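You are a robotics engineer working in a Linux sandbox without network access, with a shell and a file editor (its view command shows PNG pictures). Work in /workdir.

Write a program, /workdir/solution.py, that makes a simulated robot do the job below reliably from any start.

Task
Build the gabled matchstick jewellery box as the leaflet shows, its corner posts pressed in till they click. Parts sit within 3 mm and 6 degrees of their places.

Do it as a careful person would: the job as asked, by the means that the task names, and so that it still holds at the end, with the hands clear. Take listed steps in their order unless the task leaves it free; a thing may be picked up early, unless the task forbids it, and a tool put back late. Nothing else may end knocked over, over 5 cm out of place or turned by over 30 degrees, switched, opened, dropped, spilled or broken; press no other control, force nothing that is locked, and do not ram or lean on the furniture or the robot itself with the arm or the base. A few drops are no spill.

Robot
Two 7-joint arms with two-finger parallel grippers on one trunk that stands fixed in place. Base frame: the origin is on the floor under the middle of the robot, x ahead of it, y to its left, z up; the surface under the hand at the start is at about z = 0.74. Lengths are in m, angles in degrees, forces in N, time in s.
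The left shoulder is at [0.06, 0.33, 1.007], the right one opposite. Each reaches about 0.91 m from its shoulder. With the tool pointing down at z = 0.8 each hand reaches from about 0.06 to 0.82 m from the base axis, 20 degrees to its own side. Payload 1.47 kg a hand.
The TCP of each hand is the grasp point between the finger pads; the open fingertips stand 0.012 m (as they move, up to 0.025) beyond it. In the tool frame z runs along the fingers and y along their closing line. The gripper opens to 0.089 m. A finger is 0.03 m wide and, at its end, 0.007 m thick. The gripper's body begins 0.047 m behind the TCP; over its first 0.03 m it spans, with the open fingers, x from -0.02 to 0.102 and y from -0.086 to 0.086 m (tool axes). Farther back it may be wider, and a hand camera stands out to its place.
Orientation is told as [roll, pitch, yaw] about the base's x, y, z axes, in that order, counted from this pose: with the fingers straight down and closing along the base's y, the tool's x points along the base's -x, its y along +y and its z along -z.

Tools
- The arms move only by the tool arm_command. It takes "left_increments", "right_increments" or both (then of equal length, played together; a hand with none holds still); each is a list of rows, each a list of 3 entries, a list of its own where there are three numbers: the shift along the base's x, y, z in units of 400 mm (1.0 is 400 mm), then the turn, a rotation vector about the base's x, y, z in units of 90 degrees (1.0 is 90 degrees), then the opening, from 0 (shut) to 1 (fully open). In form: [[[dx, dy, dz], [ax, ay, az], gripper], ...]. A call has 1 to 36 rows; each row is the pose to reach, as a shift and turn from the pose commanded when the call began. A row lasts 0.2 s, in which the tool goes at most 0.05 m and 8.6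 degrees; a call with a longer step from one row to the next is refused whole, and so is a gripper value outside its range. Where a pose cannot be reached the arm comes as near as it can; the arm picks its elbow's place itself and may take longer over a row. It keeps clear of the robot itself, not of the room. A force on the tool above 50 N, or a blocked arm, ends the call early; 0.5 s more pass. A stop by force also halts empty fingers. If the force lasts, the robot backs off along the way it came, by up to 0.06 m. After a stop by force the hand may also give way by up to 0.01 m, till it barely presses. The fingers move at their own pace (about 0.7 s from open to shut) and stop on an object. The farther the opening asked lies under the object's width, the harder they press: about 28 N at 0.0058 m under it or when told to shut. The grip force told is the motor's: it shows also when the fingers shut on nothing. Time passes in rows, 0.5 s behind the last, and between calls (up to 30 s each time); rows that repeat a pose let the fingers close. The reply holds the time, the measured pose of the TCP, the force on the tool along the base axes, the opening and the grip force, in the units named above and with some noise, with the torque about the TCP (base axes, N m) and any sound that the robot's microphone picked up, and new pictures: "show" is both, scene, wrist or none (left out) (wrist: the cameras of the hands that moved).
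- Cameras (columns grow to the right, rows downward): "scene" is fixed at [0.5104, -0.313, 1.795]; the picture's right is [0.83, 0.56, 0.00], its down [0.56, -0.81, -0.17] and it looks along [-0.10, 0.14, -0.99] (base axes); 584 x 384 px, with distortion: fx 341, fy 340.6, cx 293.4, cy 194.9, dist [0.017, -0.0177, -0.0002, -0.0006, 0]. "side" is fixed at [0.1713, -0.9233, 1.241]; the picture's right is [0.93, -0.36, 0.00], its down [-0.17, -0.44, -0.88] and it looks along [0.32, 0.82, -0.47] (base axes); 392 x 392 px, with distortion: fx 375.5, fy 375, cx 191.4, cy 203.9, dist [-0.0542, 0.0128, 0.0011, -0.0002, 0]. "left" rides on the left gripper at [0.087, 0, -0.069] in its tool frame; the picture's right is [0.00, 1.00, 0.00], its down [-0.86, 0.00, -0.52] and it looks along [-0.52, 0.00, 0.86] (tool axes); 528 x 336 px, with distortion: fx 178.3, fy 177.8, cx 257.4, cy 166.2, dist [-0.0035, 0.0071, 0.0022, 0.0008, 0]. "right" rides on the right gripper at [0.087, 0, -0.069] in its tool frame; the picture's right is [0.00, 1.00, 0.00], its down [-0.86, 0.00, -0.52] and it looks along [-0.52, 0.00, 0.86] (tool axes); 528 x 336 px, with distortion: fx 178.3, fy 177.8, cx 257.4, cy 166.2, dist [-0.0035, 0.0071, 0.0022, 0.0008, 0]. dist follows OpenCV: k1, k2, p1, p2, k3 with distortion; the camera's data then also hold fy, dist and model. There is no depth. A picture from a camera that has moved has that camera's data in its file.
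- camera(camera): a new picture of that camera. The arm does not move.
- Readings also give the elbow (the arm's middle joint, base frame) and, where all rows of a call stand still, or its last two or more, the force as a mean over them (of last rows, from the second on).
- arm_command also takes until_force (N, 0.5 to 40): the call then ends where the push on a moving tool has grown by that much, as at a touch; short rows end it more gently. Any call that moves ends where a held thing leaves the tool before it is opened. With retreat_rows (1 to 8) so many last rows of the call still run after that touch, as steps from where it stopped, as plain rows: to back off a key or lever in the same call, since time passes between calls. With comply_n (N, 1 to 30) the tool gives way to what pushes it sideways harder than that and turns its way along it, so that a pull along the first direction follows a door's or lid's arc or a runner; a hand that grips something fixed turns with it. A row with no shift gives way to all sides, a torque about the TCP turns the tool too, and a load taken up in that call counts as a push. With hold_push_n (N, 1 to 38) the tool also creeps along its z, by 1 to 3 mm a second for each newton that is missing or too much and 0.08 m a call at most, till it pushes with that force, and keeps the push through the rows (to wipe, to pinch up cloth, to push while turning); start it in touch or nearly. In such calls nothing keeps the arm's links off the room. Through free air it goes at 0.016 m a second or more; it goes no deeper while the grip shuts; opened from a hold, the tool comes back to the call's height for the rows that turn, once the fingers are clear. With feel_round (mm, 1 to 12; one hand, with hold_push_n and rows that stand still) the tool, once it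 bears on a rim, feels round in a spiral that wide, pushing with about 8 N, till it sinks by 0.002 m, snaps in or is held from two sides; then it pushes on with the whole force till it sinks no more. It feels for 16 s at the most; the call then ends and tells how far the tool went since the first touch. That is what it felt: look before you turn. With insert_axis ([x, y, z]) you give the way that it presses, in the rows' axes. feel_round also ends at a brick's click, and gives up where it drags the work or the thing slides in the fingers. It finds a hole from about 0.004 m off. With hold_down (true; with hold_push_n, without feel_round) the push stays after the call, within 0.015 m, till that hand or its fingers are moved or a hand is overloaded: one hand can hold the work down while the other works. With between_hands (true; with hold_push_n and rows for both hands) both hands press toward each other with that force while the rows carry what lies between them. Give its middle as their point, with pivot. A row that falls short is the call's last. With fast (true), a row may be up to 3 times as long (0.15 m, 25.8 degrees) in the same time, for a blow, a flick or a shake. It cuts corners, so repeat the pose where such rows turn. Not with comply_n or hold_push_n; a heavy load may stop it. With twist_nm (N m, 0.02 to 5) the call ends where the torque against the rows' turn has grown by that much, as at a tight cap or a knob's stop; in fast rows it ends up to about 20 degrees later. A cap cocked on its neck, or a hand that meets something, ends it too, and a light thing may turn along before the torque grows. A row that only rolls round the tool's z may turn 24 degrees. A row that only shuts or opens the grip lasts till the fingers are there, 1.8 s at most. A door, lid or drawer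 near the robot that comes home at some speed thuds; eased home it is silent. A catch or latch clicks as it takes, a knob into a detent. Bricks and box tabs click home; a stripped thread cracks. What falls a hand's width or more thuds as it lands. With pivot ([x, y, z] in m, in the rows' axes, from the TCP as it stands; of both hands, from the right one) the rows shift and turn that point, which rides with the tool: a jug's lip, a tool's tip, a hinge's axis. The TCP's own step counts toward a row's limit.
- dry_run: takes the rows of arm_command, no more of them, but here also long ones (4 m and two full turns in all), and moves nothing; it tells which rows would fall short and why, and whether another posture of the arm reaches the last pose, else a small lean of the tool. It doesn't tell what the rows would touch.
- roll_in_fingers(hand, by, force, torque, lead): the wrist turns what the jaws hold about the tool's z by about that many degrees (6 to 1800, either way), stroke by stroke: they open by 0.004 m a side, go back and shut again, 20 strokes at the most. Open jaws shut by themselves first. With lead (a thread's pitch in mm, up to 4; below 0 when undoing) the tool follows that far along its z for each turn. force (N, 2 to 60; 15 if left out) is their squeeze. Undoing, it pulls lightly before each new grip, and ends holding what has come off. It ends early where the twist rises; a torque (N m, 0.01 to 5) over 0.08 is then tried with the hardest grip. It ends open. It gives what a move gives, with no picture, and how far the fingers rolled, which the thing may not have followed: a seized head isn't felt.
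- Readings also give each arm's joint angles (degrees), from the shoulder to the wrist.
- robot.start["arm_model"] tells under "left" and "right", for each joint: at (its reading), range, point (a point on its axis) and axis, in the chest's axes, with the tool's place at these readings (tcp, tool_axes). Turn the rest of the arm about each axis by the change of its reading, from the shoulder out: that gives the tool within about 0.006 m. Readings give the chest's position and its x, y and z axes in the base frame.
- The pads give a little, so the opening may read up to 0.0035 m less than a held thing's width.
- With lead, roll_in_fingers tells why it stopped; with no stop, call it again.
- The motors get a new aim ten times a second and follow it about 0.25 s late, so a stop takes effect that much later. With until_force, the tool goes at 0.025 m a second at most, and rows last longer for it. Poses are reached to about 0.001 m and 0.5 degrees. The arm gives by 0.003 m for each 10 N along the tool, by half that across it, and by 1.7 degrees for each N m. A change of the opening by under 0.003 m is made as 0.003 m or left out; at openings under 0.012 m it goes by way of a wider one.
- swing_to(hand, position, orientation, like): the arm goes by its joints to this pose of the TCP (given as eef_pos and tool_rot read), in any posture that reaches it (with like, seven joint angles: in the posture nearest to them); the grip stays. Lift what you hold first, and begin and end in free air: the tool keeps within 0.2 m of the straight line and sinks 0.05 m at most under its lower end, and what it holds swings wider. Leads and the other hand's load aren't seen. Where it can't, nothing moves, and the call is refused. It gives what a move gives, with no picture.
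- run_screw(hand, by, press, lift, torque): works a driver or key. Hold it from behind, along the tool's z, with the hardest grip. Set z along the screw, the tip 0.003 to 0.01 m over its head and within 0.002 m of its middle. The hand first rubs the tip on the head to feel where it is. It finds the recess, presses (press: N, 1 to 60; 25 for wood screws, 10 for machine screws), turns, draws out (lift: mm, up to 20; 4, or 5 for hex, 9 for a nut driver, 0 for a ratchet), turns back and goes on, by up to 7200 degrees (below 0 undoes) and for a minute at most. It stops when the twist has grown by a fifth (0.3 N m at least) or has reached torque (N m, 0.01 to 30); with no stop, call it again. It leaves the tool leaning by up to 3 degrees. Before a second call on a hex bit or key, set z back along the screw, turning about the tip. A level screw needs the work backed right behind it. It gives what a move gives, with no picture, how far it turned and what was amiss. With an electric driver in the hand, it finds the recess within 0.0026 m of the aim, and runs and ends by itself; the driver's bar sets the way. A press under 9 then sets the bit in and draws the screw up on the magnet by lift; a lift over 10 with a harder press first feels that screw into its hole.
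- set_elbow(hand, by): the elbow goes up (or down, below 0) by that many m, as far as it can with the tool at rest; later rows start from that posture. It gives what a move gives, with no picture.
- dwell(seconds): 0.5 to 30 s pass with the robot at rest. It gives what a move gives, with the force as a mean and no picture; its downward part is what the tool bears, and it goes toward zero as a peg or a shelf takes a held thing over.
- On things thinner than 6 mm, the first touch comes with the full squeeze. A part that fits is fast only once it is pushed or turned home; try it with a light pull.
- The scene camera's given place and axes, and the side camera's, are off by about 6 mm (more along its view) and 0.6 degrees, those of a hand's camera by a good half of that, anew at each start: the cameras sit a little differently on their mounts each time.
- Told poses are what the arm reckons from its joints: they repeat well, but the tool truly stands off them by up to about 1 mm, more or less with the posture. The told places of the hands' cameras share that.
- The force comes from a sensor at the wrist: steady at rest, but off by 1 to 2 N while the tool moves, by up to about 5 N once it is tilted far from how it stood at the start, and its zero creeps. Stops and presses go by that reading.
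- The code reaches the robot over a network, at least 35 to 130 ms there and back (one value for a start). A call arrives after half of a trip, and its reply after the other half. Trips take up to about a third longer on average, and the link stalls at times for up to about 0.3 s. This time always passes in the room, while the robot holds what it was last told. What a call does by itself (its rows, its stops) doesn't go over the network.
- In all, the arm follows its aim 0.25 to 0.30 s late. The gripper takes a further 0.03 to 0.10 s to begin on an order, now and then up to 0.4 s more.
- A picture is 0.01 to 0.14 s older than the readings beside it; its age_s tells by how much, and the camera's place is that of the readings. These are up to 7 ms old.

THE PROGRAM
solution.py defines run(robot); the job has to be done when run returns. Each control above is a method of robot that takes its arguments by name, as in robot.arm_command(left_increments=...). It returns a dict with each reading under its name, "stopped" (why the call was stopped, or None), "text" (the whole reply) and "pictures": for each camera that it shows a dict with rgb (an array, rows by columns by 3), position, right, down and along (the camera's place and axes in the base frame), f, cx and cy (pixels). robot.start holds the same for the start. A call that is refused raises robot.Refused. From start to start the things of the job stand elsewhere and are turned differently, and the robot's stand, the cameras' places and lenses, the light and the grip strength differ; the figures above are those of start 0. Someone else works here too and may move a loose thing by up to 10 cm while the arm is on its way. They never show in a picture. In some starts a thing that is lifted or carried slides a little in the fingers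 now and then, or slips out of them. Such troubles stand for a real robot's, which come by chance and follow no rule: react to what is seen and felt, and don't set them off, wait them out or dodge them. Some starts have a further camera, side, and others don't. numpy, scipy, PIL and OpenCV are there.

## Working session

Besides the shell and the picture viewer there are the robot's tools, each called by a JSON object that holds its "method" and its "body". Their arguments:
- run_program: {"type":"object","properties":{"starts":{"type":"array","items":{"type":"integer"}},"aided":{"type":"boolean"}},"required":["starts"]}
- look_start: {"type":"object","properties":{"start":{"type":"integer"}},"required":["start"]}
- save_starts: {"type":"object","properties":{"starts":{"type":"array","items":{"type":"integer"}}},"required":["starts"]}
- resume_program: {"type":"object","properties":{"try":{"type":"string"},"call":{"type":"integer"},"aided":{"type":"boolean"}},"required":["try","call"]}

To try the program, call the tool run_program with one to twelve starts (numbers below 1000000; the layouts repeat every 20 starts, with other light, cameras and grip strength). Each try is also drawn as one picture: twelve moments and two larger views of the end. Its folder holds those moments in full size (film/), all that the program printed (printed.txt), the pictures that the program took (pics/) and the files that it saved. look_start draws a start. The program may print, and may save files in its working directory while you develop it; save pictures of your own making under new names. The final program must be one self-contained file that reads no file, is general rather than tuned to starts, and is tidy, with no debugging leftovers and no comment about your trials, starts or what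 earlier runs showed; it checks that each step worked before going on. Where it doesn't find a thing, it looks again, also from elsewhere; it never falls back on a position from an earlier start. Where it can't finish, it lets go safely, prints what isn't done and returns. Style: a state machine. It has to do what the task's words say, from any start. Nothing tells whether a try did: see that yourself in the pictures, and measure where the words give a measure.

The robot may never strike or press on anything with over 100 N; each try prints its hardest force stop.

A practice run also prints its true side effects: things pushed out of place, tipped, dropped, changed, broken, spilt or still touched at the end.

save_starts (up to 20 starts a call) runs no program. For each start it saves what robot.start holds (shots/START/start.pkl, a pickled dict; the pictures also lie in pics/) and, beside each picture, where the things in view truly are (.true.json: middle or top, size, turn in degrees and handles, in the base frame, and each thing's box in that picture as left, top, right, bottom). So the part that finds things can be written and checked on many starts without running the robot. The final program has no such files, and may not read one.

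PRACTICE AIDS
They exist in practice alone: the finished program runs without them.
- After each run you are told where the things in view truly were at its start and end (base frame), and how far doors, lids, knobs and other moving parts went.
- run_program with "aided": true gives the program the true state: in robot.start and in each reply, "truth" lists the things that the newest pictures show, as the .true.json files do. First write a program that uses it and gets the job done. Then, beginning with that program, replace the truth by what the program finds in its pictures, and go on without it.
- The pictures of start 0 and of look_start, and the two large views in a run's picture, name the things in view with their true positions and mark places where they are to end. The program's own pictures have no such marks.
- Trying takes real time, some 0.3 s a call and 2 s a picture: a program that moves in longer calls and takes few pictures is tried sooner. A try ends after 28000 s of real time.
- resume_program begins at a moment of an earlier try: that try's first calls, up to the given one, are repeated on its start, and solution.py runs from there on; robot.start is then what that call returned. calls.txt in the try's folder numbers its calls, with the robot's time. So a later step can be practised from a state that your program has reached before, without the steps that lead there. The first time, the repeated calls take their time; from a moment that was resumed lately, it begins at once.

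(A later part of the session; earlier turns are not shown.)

```bash
cd /workdir && cat src/50_world.py
```

```text
# --------------------------------------------------------------------------
# What the robot knows of its table, and how it looks and moves about there.
# --------------------------------------------------------------------------

VIEW_SPREAD = np.array([1, 1, 1, 0.15, 0.15, 0.15])
STATIONS = ((-170, 400, -20), (50, 400, 30), (80, 230, -30), (60, 70, -70), (-140, 70, -20), (-150, 240, 40))
KIT = ((LID, 1), (BASE, 1), (ROOF, 2), (LONG_WALL, 2), (END_WALL, 2), (GABLE, 2), (POST, 4), (CUSHION, 1),
       (DISH, 2), (RIDGE, 1), (FINIAL, 2))


def green_patch(views):
    """The pose of the board from the green of its mat, or None if that is not all in view."""
    cell = 4
    grid = np.moveaxis(np.mgrid[100:1100:cell, -800:800:cell, BOARD_HEIGHT:BOARD_HEIGHT + 1], 0, -1)[:, :, 0]
    green = np.zeros(grid.shape[:2], bool)
    for view in views:
        places, depth = view.project(grid)
        r, g, b = np.moveaxis(view.colours(places), -1, 0)
        green |= (depth > 0) & view.inside(places) & (g > 1.25 * r + 4) & (g > 1.05 * b)
    green = ndimage.binary_opening(green)
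    labels, count = ndimage.label(ndimage.maximum_filter(green, 50))
    if not count:
        return None
    largest = green & (labels == np.bincount(labels[green]).argmax())
    centre, size, yaw = cv2.minAreaRect(grid[largest][:, :2].astype(np.float32))
    if np.abs(np.sort(size) - (320, 820)).max() > 35:
        return None
    return placed(*centre, BOARD_HEIGHT, (yaw + 90 * (size[0] > size[1]) + 90) % 180 - 90)


class World:
    def __init__(self, robot):
        self.robot = robot
        self.hands = [Hand(robot, "left"), Hand(robot, "right")]
        self.board = self.table = None
        self.racks, self.built, self.loose = [], [], []

    @property
    def scene(self):
        return [self.table, self.board] + self.racks + self.built + self.loose if self.board else []

    def other(self, hand):
        return self.hands[hand is self.hands[0]]

    def relief(self, without=None, spaces=(LEAFLET_SPACE,)):
        bodies = [body for body in self.scene[1:] if body is not without]
        return Relief(bodies + [Body(space, self.board.pose) for space in spaces if self.board])

    def airspace(self):
        """The relief to look about over: higher while a part is missing, which may lie on top of anything."""
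        return self.relief().heaped(65 if self.missing() else 0)

    def picture(self, camera):
        mounts = {hand.name: hand.mount for hand in self.hands}
        view = View(self.robot.camera(camera=camera)["pictures"][camera], mounts.get(camera, np.eye(4)))
        view.hands = [Body(gripper(hand.width).from_camera if hand.name == camera else gripper(hand.width), hand.tool)
                      for hand in self.hands]
        return view

    def travel(self, hand, goal, joints, relief):
        """Lifts the hand, swings it over and lowers it to the goal; False if there is no such way."""
        other = self.other(hand)
        if other.load:
            relief = Relief([Body(other.load.kind, other.seen @ other.in_hand)], relief)
        for attempt in range(3):
            stops = hand.load and route(hand, other, relief.heaped(12), goal, joints)
            stops = stops or route(hand, other, relief, goal, joints)
            if stops is None:
                break
            try:
                if gap(stops[0][0], hand.tool)[0] > 3:
                    hand.glide(stops[0][0])
                if all(hand.swing(*stop) for stop in stops[1:]):
                    if gap(goal, hand.aim)[0] > 1:
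                        hand.glide(goal)
                    return True
            except Balked:
                if hand.reply["stopped"]:
                    raise
            if attempt:
                self.back_off(hand)
        return False

    def cleared(self, hand, tool):
        """The tool pose, raised till the hand and its load are above the things beside them."""
        return raised(tool, max(15 - self.relief(spaces=()).under(tool[None], hand.outline(), 12)[0], 0))

    def hover(self, hand, tool, joints):
        """Goes to the tool pose, or as far above it as is clear, in a posture near these joints."""
        tool = self.cleared(hand, tool)
        return self.travel(hand, tool, hand.chain.solve(tool, joints)[0][0], self.relief())

    def lift_clear(self, hand):
        """Raises the hand till it and its load are above the things beside them."""
        sunk = -self.relief(spaces=()).under(hand.tool[None], hand.outline(), 12)[0]
        heights = np.linspace(12, np.clip(sunk + 12, 15, 130) + max(hand.force[2], 0) / 1.5, 12)
        joints, good = hand.chain.solve(np.array([raised(hand.tool, height) for height in heights]), hand.joints)
        try:
            hand.withdraw(heights[good & (joints[:, 3] > 24)].max(initial=12))
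        except Balked:
            if hand.reply["stopped"]:
                raise

    def take_up(self, hand, tools, relief, beside=None):
        """Goes to the first of these tool poses that is free and within reach."""
        other = self.other(hand)
        obstacle = other.chain.balls(other.joints if beside is None else beside, other.width)
        tools = tools[relief.under(tools, hand.outline(), 12) > 14]
        for batch in np.split(tools, range(40, len(tools), 40))[:8] if len(tools) else ():
            joints, good = hand.chain.solve(batch)
            good &= (hand.chain.room(joints) > 6) & (relief.under_arm(hand.chain, joints) > 0)
            good &= apart(hand.chain.balls(joints, hand.width), obstacle) > 5
            if any(self.travel(hand, batch[k], joints[k], relief) for k in np.flatnonzero(good)[:3]):
                return True
        return False

    def park(self, hand):
        spots = np.array([pose((x, hand.side * 540, 1070), pointing(180 + hand.side * 35)) for x in (300, 360)])
        return (gap(hand.tool, spots[0])[0] < 70 or self.take_up(hand, spots, self.airspace())
                or self.take_up(hand, spots, self.relief()))

    def back_off(self, hand):
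        """Moves a hand that is hemmed in a short way to where it has more room."""
        other, relief, options = self.other(hand), self.relief(spaces=()), []
        obstacle = other.chain.balls(other.joints, other.width)
        for way in itertools.product((-1, 0, 1), (-1, 0, 1), (0.1, 1)):
            tools = np.array([pose(unit(np.array(way)) * length) @ hand.tool for length in range(0, 61, 10)])
            joints, good = hand.chain.solve(tools, hand.joints)
            rooms = np.array([relief.under(tools, hand.outline(), 6), relief.under_arm(hand.chain, joints) + 20,
                              apart(hand.chain.balls(joints, hand.width), obstacle), 3 * hand.chain.room(joints)])
            if good.all() and np.all(rooms >= np.minimum(rooms[:, :1], 10)):
                options.append((np.minimum(rooms[:, -1], 80).sum(), tools[-1]))
        if options:
            hand.glide(max(options, key=lambda option: option[0])[1], stride=15)

    def make_way(self, hand):
        """Parks the other hand, and this one first if it stands in the way."""
        other = self.other(hand)
        for _ in range(3):
            if self.park(other) or self.park(hand) and self.park(other):
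                return
            self.back_off(other)
            self.back_off(hand)
        raise Hitch(f"the {other.name} hand found no way aside")

    def push(self, hand, part, start, end):
        """Pushes a part along. If it is caught at its foot, wipes the fingers across its end to stand it up."""
        self.look([hand])
        start, end = inverse(hand.shift) @ start, inverse(hand.shift) @ end
        way = unit(end[:3, 3] - start[:3, 3])
        if hand.glide(raised(start, 20), start, stride=4.5, rest=1, until_force=5):
            blocked = not hand.glide(end, stride=4.5, until_force=5)
            part.pose = pose(way * max(gap(hand.tool, start)[0] - 8, 0)) @ part.pose
            face = part.pose[:3, np.argmin(part.kind.high - part.kind.low)]
            if blocked and not part.level and abs(face @ way) < 0.5:
                hand.glide(pose(27 * unit(face * (1, 1, 0.5)) * np.sign(face[2])) @ hand.aim, stride=3, until_force=8)
            hand.glide(pose(-6 * way) @ hand.aim, stride=2)
        self.lift_clear(hand)

    def drag(self, hand, part, tools):
        """Presses the fingertips on a part and slides it along."""
        self.look([hand])
        tools = inverse(hand.shift) @ tools
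        hand.tare()
        if (hand.glide(raised(tools[0], 12), stride=4.5, rest=1, until_force=5)
                and not hand.lower(24, 3, until_force=2)):
            hand.bear_down(5, 4)
            start = hand.tool
            for leg in np.split(tools, range(1, len(tools), 8))[1:]:
                goals = [raised(tool, hand.aim[2, 3] - tool[2, 3]) for tool in leg]
                free = hand.glide(*goals, stride=5, hold_push_n=5, insert_axis=[0, 0, -1], until_force=9)
                hand.aim = hand.tool.copy()
                TRACE("drag", free, hand.force, hand.tool[:3, 3] - leg[-1, :3, 3])
                if not free or np.linalg.norm(hand.force[:2]) > 8:
                    break
            part.pose = hand.tool @ inverse(start) @ part.pose
        self.lift_clear(hand)

    def look_down(self, hand, spot, yaw, height, relief):
        """A view from straight above a spot, or from as near to that as the arm gets."""
        inward = unit((hand.chain.shoulder - spot) * (1, 1, 0))
        options = sorted(itertools.product((0, 40, 80, 130, 200), (0, 40, 80, 130), (0, 25, -25, 50, -50, 90, -90)),
                         key=lambda o: o[0] + o[1] + abs(o[2]))
        tools = []
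        for back, rise, swerve in options:
            axes = pointing(yaw + swerve, 24)
            tools.append(pose(spot + inward * back + EZ * (height + rise) - axes @ hand.camera[:3, 3], axes))
        if not self.take_up(hand, np.array(tools), relief):
            return None
        hand.set_opening(0)
        hand.settle()
        return self.picture(hand.name)

    def find_board(self):
        for hand in self.hands:
            self.make_way(hand)
        views = [self.picture("scene")]
        frame = green_patch(views)
        for hand in self.hands:
            if frame is None:
                spot = np.array([500, hand.side * 200, BOARD_HEIGHT])
                views.append(self.look_down(hand, spot, 180, 450, self.airspace()))
                self.make_way(self.other(hand))
                frame = green_patch([view for view in views if view])
        if frame is None:
            raise Hitch("the board was not found")
        if self.board is None:
            self.board, self.table = Body(PLAIN_BOARD, frame), Body(TABLE_TOP, frame)
        elif np.any(np.array(gap(frame, self.board.pose)) > (20, 3)):
            move = frame @ inverse(self.board.pose)
            for body in self.scene:
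                body.pose = move @ body.pose

    def tour(self, shift):
        """Views of the whole board, with each hand's camera fitted to them."""
        relief = Relief([Body(UNSEEN_SPACE, self.board.pose)], self.airspace())
        views = {}
        for hand in self.hands:
            self.make_way(hand)
            taken = [self.look_down(hand, carry(self.board.pose, (x + shift, hand.side * (y - shift), 0)),
                                    180 + hand.side * yaw, 240, relief) for x, y, yaw in STATIONS]
            views[hand] = [view for view in taken if view]
        return self.calibrate(views)

    def close_ups(self, spot, swerve):
        """Views of a spot from three sides."""
        relief = self.airspace()
        spot = spot - EZ * max(self.relief().headroom(spot, 12) - 15, 0)
        near, far = sorted(self.hands, key=lambda hand: np.linalg.norm(spot - hand.chain.shoulder))
        for hand, aside in ((near, far), (near, near), (far, near)):
            self.make_way(self.other(aside))
            toward = spot - hand.chain.shoulder
            yaw = np.degrees(np.arctan2(toward[1], toward[0]))
            taken = [self.look_down(hand, spot + turn(EZ * (yaw + swerve)) @ (x, y, 0), 180 + yaw, 160, relief)
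                     for x, y in ((0, 70), (-80, 0), (0, -70))]
            views = [view for view in taken if view]
            if len(views) > 1:
                self.locate(views)
                return views
        return []

    def calibrate(self, views):
        """Fits the place of the board, and that of each camera on its hand, to the outline and grid of the mat."""
        every = sum(views.values(), [])
        mounts = [Unknown(taken, (3, 3, 3, 0.4, 0.4, 0.4)) for taken in views.values()]
        stand = Unknown(self.scene, (10, 10, 0.3, 0.02, 0.02, 1), self.board.pose)
        for self.board.shape, reaches in ((PLAIN_BOARD, (20, 12, 6)), (BOARD, (4, 3, 2))):
            fit(every, [self.board], self.scene, mounts + [stand], reaches)
        for hand, mount in zip(views, mounts):
            hand.mount = hand.mount @ twist(mount.step)
        for view in every:
            fit([view], [self.board], self.scene, [Unknown([view], VIEW_SPREAD / 2)], (2, 2))
        return every

    def locate(self, views, held=(), movable=()):
        """Fits the views to the board and the box; returns the unknowns and the matches."""
        unknowns = [Unknown([view], VIEW_SPREAD) for view in views] + list(movable)
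        matches = fit(views, [self.board] + self.built, self.scene + list(held), unknowns, (4, 2.5, 1.5))
        share, count = support(matches, self.board)
        if count > 40 and share < 0.35:
            raise Lost("the board is not where it was")
        return unknowns, matches

    def look(self, hands, movable=()):
        """Views from these hands where they stand, with the unknowns and matches that place them."""
        reply = self.robot.dwell(seconds=0.5)
        for hand in self.hands:
            hand.read(reply)
            hand.check_load()
            if hand.load:
                hand.load.pose = hand.seen @ hand.in_hand
        views = [self.picture(hand.name) for hand in hands]
        unknowns, matches = self.locate(views, [hand.load for hand in self.hands if hand.load], movable)
        self.note(hands, views)
        return views, unknowns, matches

    @staticmethod
    def note(hands, views):
        for hand, view in zip(hands, views):
            hand.shift = view.pose @ inverse(view.told @ hand.mount)

    def follow_load(self, hand, views, wide, drops=range(-3, 13, 3)):
        """Tries out whether the load has slid or, unless it is held firmly, turned in the fingers."""
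        part, pads = hand.load, pose(EZ * (gripper(hand.width).tip - 10))
        down = unit(-hand.tool[2, :3] * (1, 0, 1))
        firm = hand.firm and not wide
        guesses = [(drop, 0, 0) for drop in drops] + [(0, 4, 0), (0, -4, 0), (0, 0, 4), (0, 0, -4)] * (not firm)
        if wide:
            guesses = itertools.product(drops, (-4, 0, 4), range(-16, 17, 4))
        spread = np.hypot(FIRM, np.r_[1.5 * down, 0, 0, 0]) if firm else SLID
        trials = []
        for drop, aside, spin in guesses:
            slide = pads @ pose(down * drop + np.cross(EY, down) * aside, turn(EY * spin)) @ inverse(pads)
            part.pose = hand.seen @ slide @ hand.gripped
            matches = fit(views, [part], self.scene + [part], [Unknown([part], spread, hand.seen)], (3, 1.5))
            in_hand = inverse(hand.seen) @ part.pose
            shifts = carry(in_hand, part.kind.corners) - carry(hand.gripped, part.kind.corners)
            moved = abs(shifts.mean(0) @ down) > 3 if firm else np.abs(shifts).max() > 1.8
            if firm:
                in_hand = pose(down * (shifts.mean(0) @ down)) @ hand.gripped
            trials.append((evidence(matches, part) - 12 * moved, support(matches, part)[0], moved, in_hand))
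        _, share, moved, in_hand = max(trials, key=lambda trial: trial[0])
        unmoved = max([trial[1] for trial in trials if not trial[2]], default=0)
        if share < 0.42 and max(drops) < 15:
            self.follow_load(hand, views, not firm, range(-3, 25, 3))
        elif moved and share > np.clip(unmoved + 0.25 * hand.firm, 0.45, 0.6):
            TRACE("slid", step_of(in_hand @ inverse(hand.gripped)), share, wide, max([t[:2] for t in trials if not t[2]], default=(0, 0)), max(t[0] for t in trials))
            hand.gripped, hand.in_hand, hand.firm = in_hand, in_hand, firm

    def measure_load(self, hand, watchers, carrier, wide):
        """Finds how the load lies in the fingers, and how the box and the load's carrier stand beneath it."""
        part = hand.load
        movable = [Unknown(self.built, (0.4, 0.4, 0.02, 0.02, 0.02, 0.15), self.built[0].pose)]
        if carrier in self.built[1:]:
            movable.append(Unknown([carrier], (0.3, 0.3, 0.1, 0.1, 0.1, 0.2)))
        views, unknowns, settled = self.look(watchers, movable)
        self.follow_load(hand, views, wide)
        part.pose = hand.seen @ hand.gripped
        slide = Unknown([part], FIRM if hand.firm else SLID, hand.seen)
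        slide.advance(step_of(hand.in_hand @ inverse(hand.gripped)))
        fit(views, [part], self.scene + [part], unknowns + [slide], (3, 2, 1.5), settled)
        self.note(watchers, views)
        hand.in_hand = inverse(hand.seen) @ part.pose
        TRACE("measure", views, part, fit(views, [part], self.scene + [part], [Unknown([part], FIRM / 1000)], (1.5,)) + settled, slide)
        TRACE("carrier", support(settled, carrier))

    def refit(self, part, views, guesses):
        """Fits a part from each of these poses and keeps the best; returns the share and number of its edge samples."""
        trials = []
        for part.pose in guesses:
            matches = fit(views, [part], self.scene, [Unknown([part], FREE / 3, pose(part.middle))], (4, 2.5, 1.5))
            trials.append((evidence(matches, part) + 12 * (not trials), support(matches, part)[0],
                           sum(len(match["edge"]) for match in matches), part.pose))
        _, share, count, part.pose = max(trials, key=lambda trial: trial[0])
        return share, count

    def watch(self, worker, goal, anew):
        """Brings the other hand's camera to where it sees the load go down to the goal; if anew, to another place."""
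        observer, load = self.other(worker), worker.load
        points = carry(raised(goal, load.kind.stroke + 3), load.kind.core[:60])
        points = points[np.argsort(points[:, 2])[:30]]
        spot = points.mean(0)
        tool = worker.tool_for(raised(goal, load.kind.stroke + 3))
        relief = self.relief()
        options = []
        for azimuth, elevation, distance in itertools.product(range(0, 360, 20), (15, 28, 40, 52), (175, 210, 260)):
            back = turn(EZ * azimuth) @ turn(EY * -elevation) @ EX
            eye = spot + back * distance
            sights = points + (eye - points) * np.linspace(0.03, 0.8, 40)[:, None, None]
            hidden = (relief.headroom(sights, 1) < 0) | gripper(worker.width).holds(carry(inverse(tool), sights))
            merit = (1.1 - hidden.any(0).mean()) * (0.25 + abs(back @ tool[:3, 1])) / distance
            if anew and np.linalg.norm(eye - carry(observer.tool, observer.camera[:3, 3])) < 90:
                merit /= 3
            for roll in (0, 45, -45):
                right = unit(np.cross(EZ, back))
                axes = np.column_stack([right, np.cross(right, back), -back]) @ turn(EZ * roll) @ turn(EX * -8)
                options.append((merit * (1 - abs(roll) / 400), pose(eye, axes) @ inverse(observer.camera)))
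        tools = np.array([tool for _, tool in sorted(options, key=lambda option: -option[0])])
        tools = tools[np.linalg.norm(tools[:, :3, 3] - 250 * tools[:, :3, 2] - observer.chain.shoulder, axis=1) < 720]
        postures = worker.chain.solve(np.array([worker.tool, worker.tool_for(goal), raised(worker.tool, 40)]),
                                      worker.joints)[0]
        observer.set_opening(0)
        around = Relief([Body(load.kind, frame) for frame in (goal, worker.seen @ worker.in_hand)], relief)
        return self.take_up(observer, tools, around, postures)

    def take_stock(self, views, centre, reach, efforts, hints):
        """Within reach of the centre, checks the loose parts and looks for all that are missing."""
        for part in [part for part in self.loose if np.all(np.abs(part.middle - centre)[:2] < reach)]:
            before = part.pose
            share = confirm(views, [part], self.scene, FLAT / 3 if part.flat else FREE / 3, (2, 2))
            if share < 0.55:
                part.pose = before
                if share + gain(views, part, self.scene) < 0.75:
                    self.loose.remove(part)
                    hints = hints + [part]
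        if not self.missing():
            return
        hints = [hint for hint in hints if np.all(np.abs(hint.middle - centre)[:2] < reach)]
        levels = self.relief(spaces=()).levels(centre, reach) if max(efforts) else [TABLE_HEIGHT, BOARD_HEIGHT]
        top = max([max(levels) + 100] + [hint.corners[:, 2].max() + 30 for hint in hints])
        low, high = np.r_[centre[:2] - reach, TABLE_HEIGHT - 3], np.r_[centre[:2] + reach, top]
        volume = Volume(views, low, high)
        for body in self.scene[2:]:
            volume.claim(body)
        close = np.max(reach) < 200
        for effort in efforts:
            reds = [stray_red(view, self.scene) for view in views if effort == 1 and self.missing()]
            rods = red_rods(views, reds, low, high + 80 * EZ)
            outlines = reds and close and Outlines(views, self.scene)
            for kind, count in self.missing():
                relief = self.relief(spaces=())
                leads = list(proposals(kind, count, volume, relief, levels, effort, hints, rods))
                if kind is POST:
                    leads += [lead for spot in red_spots(views, reds, low, high) for lead in posts_from(spot, views)]
                if outlines and kind is not FINIAL:
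                    leads += outlines.search(kind, relief, low, high)
                for part, *rack in find(kind, count, leads, views, self.scene, relief, self.board):
                    (self.built if kind is BASE else self.loose).append(part)
                    if len(kind.twins) > 1 and not rack:
                        self.refit(part, views, part.pose @ kind.twins)
                    part.vague = not close and (kind is FINIAL or not part.flat)
                    self.racks += [r for r in rack if all(gap(r.pose, known.pose)[0] > 15 for known in self.racks)]
                    for body in [part] + rack:
                        volume.claim(body)

    def rack_of(self, part):
        """The rack that the part stands in, in a list."""
        return [rack for rack in self.racks if rack.shape is part.kind.rack and part.flat
                and gap(rack.pose, part.pose)[0] < 3]

    def empty_racks(self, part):
        """The poses in which the part could stand in a rack that nothing else is in or on."""
        relief = self.relief(part, ())
        frames = [rack.pose for rack in self.racks if rack.shape is part.kind.rack]
        return [frame for frame in frames if relief.under(frame[None], part.kind.core, 0)[0] > -12]

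    def places_for(self, part):
        """The poses in which the part could be put down: in empty racks, then on free ground."""
        return [*self.empty_racks(part), *free_places(part.kind, self.relief(part, (LEAFLET_SPACE, OFF_TABLE)))]

    def missing(self):
        known = self.built + self.loose + [hand.load for hand in self.hands if hand.load]
        counts = [(kind, count - sum(part.kind is kind for part in known)) for kind, count in KIT]
        return [(kind, count) for kind, count in counts if count > 0]
```

View /workdir/runs/035_start314/film.png

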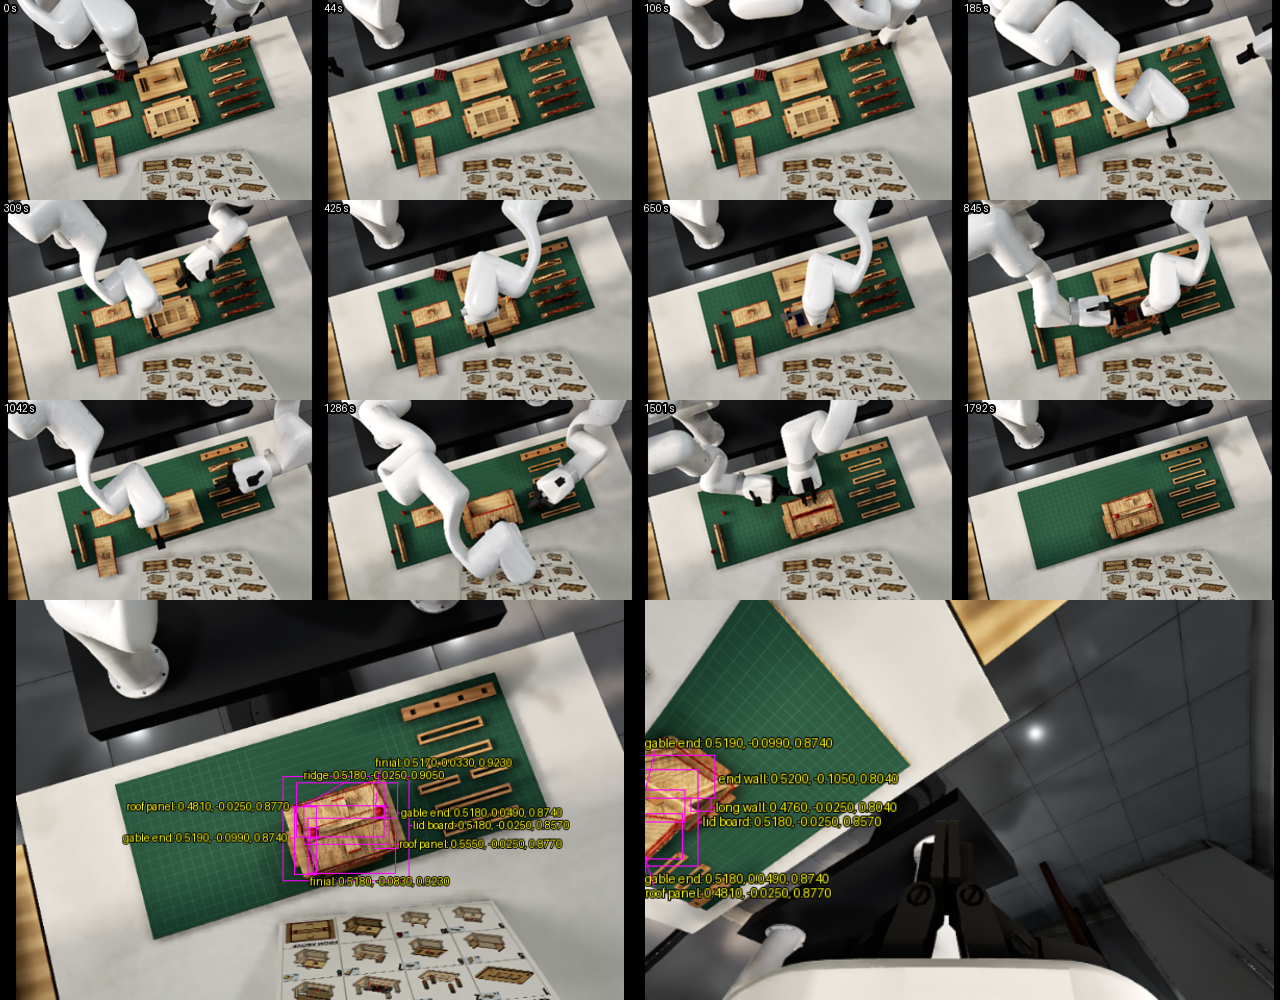

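{"method": "run_program", "body": {"starts": [340,342,344,346,348,349,350,351], "aided": false}}

```text
start 340: the program ran to its end; ended at 1579 s after 1046 calls; force stops 0; side effects: none; picture: runs/036_start340/film.png
truly, at the start (base frame, m): ring cushion middle [0.393, -0.268, 0.763], turned 94.0 degrees; earring dish middle [0.375, -0.364, 0.763], turned -22.0 degrees; earring dish middle [0.34, -0.436, 0.763], turned 144.0 degrees; long wall middle [0.627, 0.145, 0.788], turned -90.0 degrees; long wall middle [0.58, 0.145, 0.788], turned -90.0 degrees; end wall middle [0.533, 0.2, 0.788], turned -90.0 degrees; end wall middle [0.533, 0.09, 0.788], turned -90.0 degrees; lid board middle [0.412, -0.125, 0.769], turned -90.0 degrees; gable end middle [0.432, 0.15, 0.778], turned -90.0 degrees; gable end middle [0.484, 0.15, 0.778], turned 90.0 degrees; roof panel middle [0.487, -0.35, 0.762], turned -90.0 degrees; roof panel middle [0.599, -0.35, 0.762], turned 90.0 degrees; ridge middle [0.562, -0.493, 0.769], turned 0.0 degrees; finial middle [0.327, -0.501, 0.752], turned -144.0 degrees; finial middle [0.416, -0.445, 0.762], turned -168.0 degrees; corner post middle [0.373, 0.245, 0.794], turned -90.0 degrees
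truly, at the end (base frame, m): ring cushion middle [0.569, -0.125, 0.769], turned 90.0 degrees; earring dish middle [0.569, -0.078, 0.769], turned -90.0 degrees; earring dish middle [0.569, -0.172, 0.769], turned 90.0 degrees; long wall middle [0.527, -0.125, 0.805], turned -90.0 degrees; long wall middle [0.611, -0.124, 0.804], turned -90.0 degrees; end wall middle [0.569, -0.045, 0.804], turned -180.0 degrees; end wall middle [0.569, -0.204, 0.804], turned -180.0 degrees; lid board middle [0.568, -0.124, 0.857], turned -90.0 degrees; gable end middle [0.567, -0.05, 0.874], turned -180.0 degrees; gable end middle [0.568, -0.198, 0.874], turned 0.0 degrees; roof panel middle [0.531, -0.124, 0.878], turned -89.0 degrees; roof panel middle [0.606, -0.123, 0.877], turned 90.0 degrees; ridge middle [0.568, -0.123, 0.905], turned 90.0 degrees; finial middle [0.567, -0.065, 0.923], turned -119.0 degrees; finial middle [0.568, -0.181, 0.923], turned -158.0 degrees; corner post middle [0.526, -0.045, 0.8], turned -90.0 degrees

start 342: the program ran to its end; ended at 1729 s after 1074 calls; force stops 0; side effects: none; picture: runs/036_start342/film.png
truly, at the start (base frame, m): ring cushion middle [0.553, -0.179, 0.763], turned 38.0 degrees; earring dish middle [0.512, -0.258, 0.763], turned -112.0 degrees; earring dish middle [0.532, -0.327, 0.763], turned -90.0 degrees; long wall middle [0.777, 0.245, 0.788], turned -90.0 degrees; long wall middle [0.73, 0.245, 0.788], turned -90.0 degrees; end wall middle [0.683, 0.3, 0.788], turned -90.0 degrees; end wall middle [0.683, 0.19, 0.788], turned -90.0 degrees; lid board middle [0.562, -0.025, 0.769], turned -90.0 degrees; gable end middle [0.582, 0.25, 0.778], turned -90.0 degrees; gable end middle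 [0.634, 0.25, 0.778], turned 90.0 degrees; roof panel middle [0.637, -0.25, 0.762], turned -90.0 degrees; roof panel middle [0.749, -0.25, 0.762], turned 90.0 degrees; ridge middle [0.712, -0.393, 0.769], turned 0.0 degrees; finial middle [0.509, -0.369, 0.762], turned -46.0 degrees; finial middle [0.553, -0.374, 0.762], turned 42.0 degrees; corner post middle [0.523, 0.345, 0.794], turned -90.0 degrees
truly, at the end (base frame, m): ring cushion middle [0.718, -0.025, 0.769], turned 90.0 degrees; earring dish middle [0.719, 0.022, 0.769], turned 90.0 degrees; earring dish middle [0.718, -0.072, 0.769], turned -90.0 degrees; long wall middle [0.676, -0.024, 0.804], turned -90.0 degrees; long wall middle [0.761, -0.025, 0.804], turned -90.0 degrees; end wall middle [0.718, 0.056, 0.804], turned 180.0 degrees; end wall middle [0.719, -0.104, 0.804], turned -180.0 degrees; lid board middle [0.718, -0.024, 0.857], turned -90.0 degrees; gable end middle [0.718, -0.098, 0.874], turned 0.0 degrees; gable end middle [0.718, 0.049, 0.874], turned -180.0 degrees; roof panel middle [0.681, -0.025, 0.877], turned -90.0 degrees; roof panel middle [0.755, -0.025, 0.877], turned 90.0 degrees; ridge middle [0.718, -0.024, 0.905], turned 90.0 degrees; finial middle [0.718, 0.034, 0.923], turned 24.0 degrees; finial middle [0.719, -0.082, 0.923], turned 111.0 degrees; corner post middle [0.761, 0.055, 0.8], turned 180.0 degrees

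start 344: the program ran to its end; ended at 1737 s after 1114 calls; force stops 0; side effects: none; picture: runs/036_start344/film.png
truly, at the start (base frame, m): ring cushion middle [0.382, -0.083, 0.763], turned -90.0 degrees; earring dish middle [0.383, -0.349, 0.758], turned -89.0 degrees; earring dish middle [0.378, -0.252, 0.763], turned 2.0 degrees; long wall middle [0.627, 0.345, 0.788], turned -90.0 degrees; long wall middle [0.58, 0.345, 0.788], turned -90.0 degrees; end wall middle [0.533, 0.4, 0.788], turned -90.0 degrees; end wall middle [0.533, 0.29, 0.788], turned -90.0 degrees; lid board middle [0.384, 0.099, 0.769], turned 88.0 degrees; gable end middle [0.432, 0.35, 0.778], turned -90.0 degrees; gable end middle [0.484, 0.35, 0.778], turned 90.0 degrees; roof panel middle [0.483, -0.14, 0.762], turned 83.0 degrees; roof panel middle [0.599, -0.15, 0.762], turned 90.0 degrees; ridge middle [0.59, -0.275, 0.769], turned 20.0 degrees; finial middle [0.309, -0.283, 0.747], turned 82.0 degrees; finial middle [0.436, -0.333, 0.762], turned 136.0 degrees; corner post middle [0.373, 0.445, 0.794], turned -90.0 degrees
truly, at the end (base frame, m): ring cushion middle [0.569, 0.075, 0.769], turned 90.0 degrees; earring dish middle [0.568, 0.028, 0.769], turned -90.0 degrees; earring dish middle [0.568, 0.122, 0.769], turned 90.0 degrees; long wall middle [0.611, 0.075, 0.805], turned -90.0 degrees; long wall middle [0.526, 0.075, 0.804], turned -90.0 degrees; end wall middle [0.569, -0.006, 0.804], turned -180.0 degrees; end wall middle [0.569, 0.155, 0.804], turned -180.0 degrees; lid board middle [0.569, 0.075, 0.857], turned 91.0 degrees; gable end middle [0.569, 0.149, 0.874], turned 180.0 degrees; gable end middle [0.57, 0.001, 0.874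], turned 1.0 degrees; roof panel middle [0.532, 0.075, 0.877], turned -89.0 degrees; roof panel middle [0.607, 0.075, 0.877], turned 91.0 degrees; ridge middle [0.57, 0.074, 0.905], turned 91.0 degrees; finial middle [0.569, 0.132, 0.923], turned -111.0 degrees; finial middle [0.571, 0.017, 0.923], turned 54.0 degrees; corner post middle [0.526, -0.005, 0.8], turned 179.0 degrees
Hitch: the end wall has left the fingers.

start 346: the program ran to its end; ended at 1872 s after 1105 calls; force stops 0; side effects: none; picture: runs/036_start346/film.png
truly, at the start (base frame, m): ring cushion middle [0.314, -0.244, 0.763], turned -88.0 degrees; earring dish middle [0.274, -0.309, 0.758], turned 1.0 degrees; earring dish middle [0.304, -0.392, 0.763], turned -121.0 degrees; long wall middle [0.577, 0.195, 0.788], turned -90.0 degrees; long wall middle [0.53, 0.195, 0.788], turned -90.0 degrees; end wall middle [0.483, 0.25, 0.788], turned -90.0 degrees; end wall middle [0.483, 0.14, 0.788], turned -90.0 degrees; lid board middle [0.362, -0.075, 0.769], turned -90.0 degrees; gable end middle [0.382, 0.2, 0.778], turned -90.0 degrees; gable end middle [0.434, 0.2, 0.778], turned 90.0 degrees; roof panel middle [0.437, -0.3, 0.762], turned -90.0 degrees; roof panel middle [0.561, -0.309, 0.762], turned 107.0 degrees; ridge middle [0.512, -0.443, 0.769], turned 0.0 degrees; finial middle [0.373, -0.411, 0.762], turned -14.0 degrees; finial middle [0.325, -0.308, 0.762], turned 42.0 degrees; corner post middle [0.323, 0.295, 0.794], turned -90.0 degrees
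truly, at the end (base frame, m): ring cushion middle [0.519, -0.075, 0.769], turned -90.0 degrees; earring dish middle [0.518, -0.122, 0.769], turned 90.0 degrees; earring dish middle [0.519, -0.028, 0.769], turned 90.0 degrees; long wall middle [0.561, -0.075, 0.804], turned -90.0 degrees; long wall middle [0.476, -0.075, 0.804], turned -90.0 degrees; end wall middle [0.519, 0.005, 0.804], turned 180.0 degrees; end wall middle [0.518, -0.155, 0.804], turned 180.0 degrees; lid board middle [0.518, -0.075, 0.857], turned -90.0 degrees; gable end middle [0.518, -0.001, 0.874], turned -180.0 degrees; gable end middle [0.517, -0.149, 0.874], turned 1.0 degrees; roof panel middle [0.48, -0.074, 0.877], turned -90.0 degrees; roof panel middle [0.555, -0.074, 0.877], turned 90.0 degrees; ridge middle [0.517, -0.074, 0.905], turned 90.0 degrees; finial middle [0.517, -0.132, 0.923], turned 89.0 degrees; finial middle [0.517, -0.016, 0.923], turned 70.0 degrees; corner post middle [0.476, -0.155, 0.8], turned 180.0 degrees
Hitch: the post has left the fingers.

start 348: the program ran to its end; ended at 1655 s after 1042 calls; force stops 0; side effects: none; picture: runs/036_start348/film.png
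truly, at the start (base frame, m): ring cushion middle [0.315, -0.345, 0.763], turned 118.0 degrees; earring dish middle [0.348, -0.207, 0.763], turned 38.0 degrees; earring dish middle [0.275, -0.278, 0.758], turned 0.0 degrees; long wall middle [0.577, 0.295, 0.788], turned -90.0 degrees; long wall middle [0.53, 0.295, 0.788], turned -90.0 degrees; end wall middle [0.483, 0.35, 0.788], turned -90.0 degrees; end wall middle [0.483, 0.24, 0.788], turned -90.0 degrees; lid board middle [0.362, 0.025, 0.769], turned -90.0 degrees; gable end middle [0.382, 0.3, 0.778], turned -90.0 degrees; gable end middle [0.434, 0.3, 0.778], turned 90.0 degrees; roof panel middle [0.437, -0.2, 0.762], turned -90.0 degrees; roof panel middle [0.549, -0.2, 0.762], turned 90.0 degrees; ridge middle [0.512, -0.343, 0.769], turned 0.0 degrees; finial middle [0.438, -0.309, 0.762], turned 3.0 degrees; finial middle [0.497, -0.3, 0.762], turned 41.0 degrees; corner post middle [0.323, 0.395, 0.794], turned -90.0 degrees
truly, at the end (base frame, m): ring cushion middle [0.519, 0.026, 0.769], turned 90.0 degrees; earring dish middle [0.519, 0.072, 0.769], turned 90.0 degrees; earring dish middle [0.519, -0.022, 0.769], turned 90.0 degrees; long wall middle [0.561, 0.025, 0.804], turned -90.0 degrees; long wall middle [0.476, 0.025, 0.804], turned 90.0 degrees; end wall middle [0.518, 0.105, 0.804], turned -180.0 degrees; end wall middle [0.519, -0.055, 0.804], turned 0.0 degrees; lid board middle [0.519, 0.025, 0.857], turned -90.0 degrees; gable end middle [0.519, 0.1, 0.874], turned -180.0 degrees; gable end middle [0.519, -0.049, 0.874], turned 0.0 degrees; roof panel middle [0.481, 0.026, 0.877], turned -90.0 degrees; roof panel middle [0.556, 0.025, 0.877], turned 90.0 degrees; ridge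 middle [0.519, 0.025, 0.905], turned 90.0 degrees; finial middle [0.519, 0.083, 0.923], turned 9.0 degrees; finial middle [0.519, -0.033, 0.923], turned 157.0 degrees; corner post middle [0.477, -0.055, 0.8], turned -90.0 degrees

start 349: the program ran to its end; ended at 1534 s after 1039 calls; force stops 0; side effects: none; picture: runs/036_start349/film.png
truly, at the start (base frame, m): ring cushion middle [0.396, -0.139, 0.763], turned -36.0 degrees; earring dish middle [0.406, -0.371, 0.763], turned 156.0 degrees; earring dish middle [0.446, -0.235, 0.763], turned 26.0 degrees; long wall middle [0.677, 0.295, 0.788], turned -90.0 degrees; long wall middle [0.63, 0.295, 0.788], turned -90.0 degrees; end wall middle [0.583, 0.35, 0.788], turned -90.0 degrees; end wall middle [0.583, 0.24, 0.788], turned -90.0 degrees; lid board middle [0.462, 0.025, 0.769], turned -90.0 degrees; gable end middle [0.482, 0.3, 0.778], turned -90.0 degrees; gable end middle [0.534, 0.3, 0.778], turned 90.0 degrees; roof panel middle [0.537, -0.2, 0.762], turned -90.0 degrees; roof panel middle [0.649, -0.2, 0.762], turned 90.0 degrees; ridge middle [0.612, -0.343, 0.769], turned 0.0 degrees; finial middle [0.54, -0.104, 0.762], turned -87.0 degrees; finial middle [0.506, -0.315, 0.762], turned 108.0 degrees; corner post middle [0.423, 0.395, 0.794], turned -90.0 degrees
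truly, at the end (base frame, m): ring cushion middle [0.619, 0.025, 0.769], turned -90.0 degrees; earring dish middle [0.619, 0.072, 0.769], turned -90.0 degrees; earring dish middle [0.619, -0.022, 0.769], turned 90.0 degrees; long wall middle [0.661, 0.025, 0.804], turned -90.0 degrees; long wall middle [0.576, 0.025, 0.804], turned 90.0 degrees; end wall middle [0.619, -0.055, 0.804], turned -180.0 degrees; end wall middle [0.619, 0.106, 0.804], turned -180.0 degrees; lid board middle [0.618, 0.025, 0.857], turned -90.0 degrees; gable end middle [0.618, 0.099, 0.874], turned 180.0 degrees; gable end middle [0.618, -0.049, 0.874], turned 0.0 degrees; roof panel middle [0.581, 0.026, 0.877], turned -90.0 degrees; roof panel middle [0.655, 0.025, 0.877], turned 90.0 degrees; ridge middle [0.618, 0.024, 0.905], turned 90.0 degrees; finial middle [0.618, -0.034, 0.923], turned -65.0 degrees; finial middle [0.619, 0.082, 0.923], turned -137.0 degrees; corner post middle [0.576, -0.055, 0.8], turned -180.0 degrees

start 350: the program ran to its end; ended at 1686 s after 1081 calls; force stops 0; side effects: none; picture: runs/036_start350/film.png
truly, at the start (base frame, m): ring cushion middle [0.432, -0.133, 0.763], turned -90.0 degrees; earring dish middle [0.407, -0.202, 0.763], turned -177.0 degrees; earring dish middle [0.382, -0.371, 0.762], turned 113.0 degrees; long wall middle [0.677, 0.295, 0.788], turned -90.0 degrees; long wall middle [0.63, 0.295, 0.788], turned -90.0 degrees; end wall middle [0.583, 0.35, 0.788], turned -90.0 degrees; end wall middle [0.583, 0.24, 0.788], turned -90.0 degrees; lid board middle [0.462, 0.025, 0.769], turned -90.0 degrees; gable end middle [0.482, 0.3, 0.778], turned -90.0 degrees; gable end middle [0.534, 0.3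, 0.778], turned 90.0 degrees; roof panel middle [0.537, -0.2, 0.762], turned -90.0 degrees; roof panel middle [0.649, -0.2, 0.762], turned 90.0 degrees; ridge middle [0.633, -0.349, 0.769], turned -33.0 degrees; finial middle [0.463, -0.179, 0.762], turned -147.0 degrees; finial middle [0.484, -0.309, 0.762], turned -86.0 degrees; corner post middle [0.423, 0.395, 0.794], turned -90.0 degrees
truly, at the end (base frame, m): ring cushion middle [0.619, 0.025, 0.769], turned 90.0 degrees; earring dish middle [0.619, 0.072, 0.769], turned -90.0 degrees; earring dish middle [0.618, -0.022, 0.769], turned -90.0 degrees; long wall middle [0.661, 0.025, 0.804], turned -90.0 degrees; long wall middle [0.576, 0.025, 0.804], turned 90.0 degrees; end wall middle [0.619, -0.055, 0.804], turned -180.0 degrees; end wall middle [0.619, 0.105, 0.804], turned -180.0 degrees; lid board middle [0.619, 0.025, 0.857], turned -90.0 degrees; gable end middle [0.618, 0.099, 0.874], turned -179.0 degrees; gable end middle [0.619, -0.048, 0.874], turned 1.0 degrees; roof panel middle [0.581, 0.025, 0.877], turned -90.0 degrees; roof panel middle [0.656, 0.026, 0.877], turned 90.0 degrees; ridge middle [0.618, 0.026, 0.905], turned 90.0 degrees; finial middle [0.618, -0.032, 0.923], turned -88.0 degrees; finial middle [0.618, 0.085, 0.923], turned 49.0 degrees; corner post middle [0.661, 0.105, 0.8], turned -90.0 degrees

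start 351: the program ran to its end; ended at 2119 s after 1286 calls; force stops 0; side effects: none; picture: runs/036_start351/film.png
truly, at the start (base frame, m): ring cushion middle [0.377, -0.258, 0.76], turned -90.0 degrees; earring dish middle [0.451, -0.314, 0.763], turned -45.0 degrees; earring dish middle [0.39, -0.397, 0.763], turned 150.0 degrees; long wall middle [0.677, 0.195, 0.788], turned -90.0 degrees; long wall middle [0.63, 0.195, 0.788], turned -90.0 degrees; end wall middle [0.583, 0.25, 0.788], turned -90.0 degrees; end wall middle [0.583, 0.14, 0.788], turned -90.0 degrees; lid board middle [0.464, -0.017, 0.769], turned -88.0 degrees; gable end middle [0.482, 0.2, 0.778], turned -90.0 degrees; gable end middle [0.534, 0.2, 0.778], turned 90.0 degrees; roof panel middle [0.537, -0.3, 0.762], turned -90.0 degrees; roof panel middle [0.649, -0.3, 0.762], turned 90.0 degrees; ridge middle [0.612, -0.443, 0.769], turned 0.0 degrees; finial middle [0.422, -0.513, 0.747], turned 8.0 degrees; finial middle [0.504, -0.432, 0.762], turned 125.0 degrees; corner post middle [0.423, 0.295, 0.794], turned -90.0 degrees
truly, at the end (base frame, m): ring cushion middle [0.618, -0.074, 0.769], turned 90.0 degrees; earring dish middle [0.619, -0.121, 0.769], turned -90.0 degrees; earring dish middle [0.618, -0.027, 0.769], turned -90.0 degrees; long wall middle [0.576, -0.075, 0.804], turned 90.0 degrees; long wall middle [0.661, -0.075, 0.804], turned 90.0 degrees; end wall middle [0.619, 0.005, 0.804], turned -180.0 degrees; end wall middle [0.619, -0.154, 0.804], turned 180.0 degrees; lid board middle [0.618, -0.075, 0.857], turned -90.0 degrees; gable end middle [0.618, 0.0, 0.874], turned 180.0 degrees; gable end middle [0.617, -0.148, 0.874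], turned 0.0 degrees; roof panel middle [0.581, -0.074, 0.877], turned -90.0 degrees; roof panel middle [0.655, -0.075, 0.877], turned 90.0 degrees; ridge middle [0.618, -0.073, 0.905], turned 90.0 degrees; finial middle [0.617, -0.131, 0.923], turned 158.0 degrees; finial middle [0.618, -0.015, 0.923], turned 167.0 degrees; corner post middle [0.576, 0.005, 0.8], turned -90.0 degrees
Hitch: there is nothing under the cushion.
```

```bash
cd /workdir && md5sum solution.py /tmp/final_v10.py runs/035_start312/solution.py runs/036_start351/solution.py; ls runs/036_start351 runs/036_start351/film; cat runs/036_start351/printed.txt; ls runs/036_start351/pics | head -5; ls runs/036_start351/pics | wc -l; grep -l "truly" -r runs/036_start351 | head
```

```text
558b260ecbd7b94de85bdbd613441c49  solution.py
558b260ecbd7b94de85bdbd613441c49  /tmp/final_v10.py
558b260ecbd7b94de85bdbd613441c49  runs/035_start312/solution.py
558b260ecbd7b94de85bdbd613441c49  runs/036_start351/solution.py
runs/036_start351:
calls.txt
film
film.png
pics
printed.txt
solution.py

runs/036_start351/film:
00_0s.png
01_44s.png
02_125s.png
03_199s.png
04_306s.png
05_470s.png
06_766s.png
07_947s.png
08_1196s.png
09_1469s.png
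10_1806s.png
11_2119s.png
Hitch: there is nothing under the cushion.
000_left.json
000_left.png
000_right.json
000_right.png
000_scene.json
410
runs/036_start351/solution.py
```

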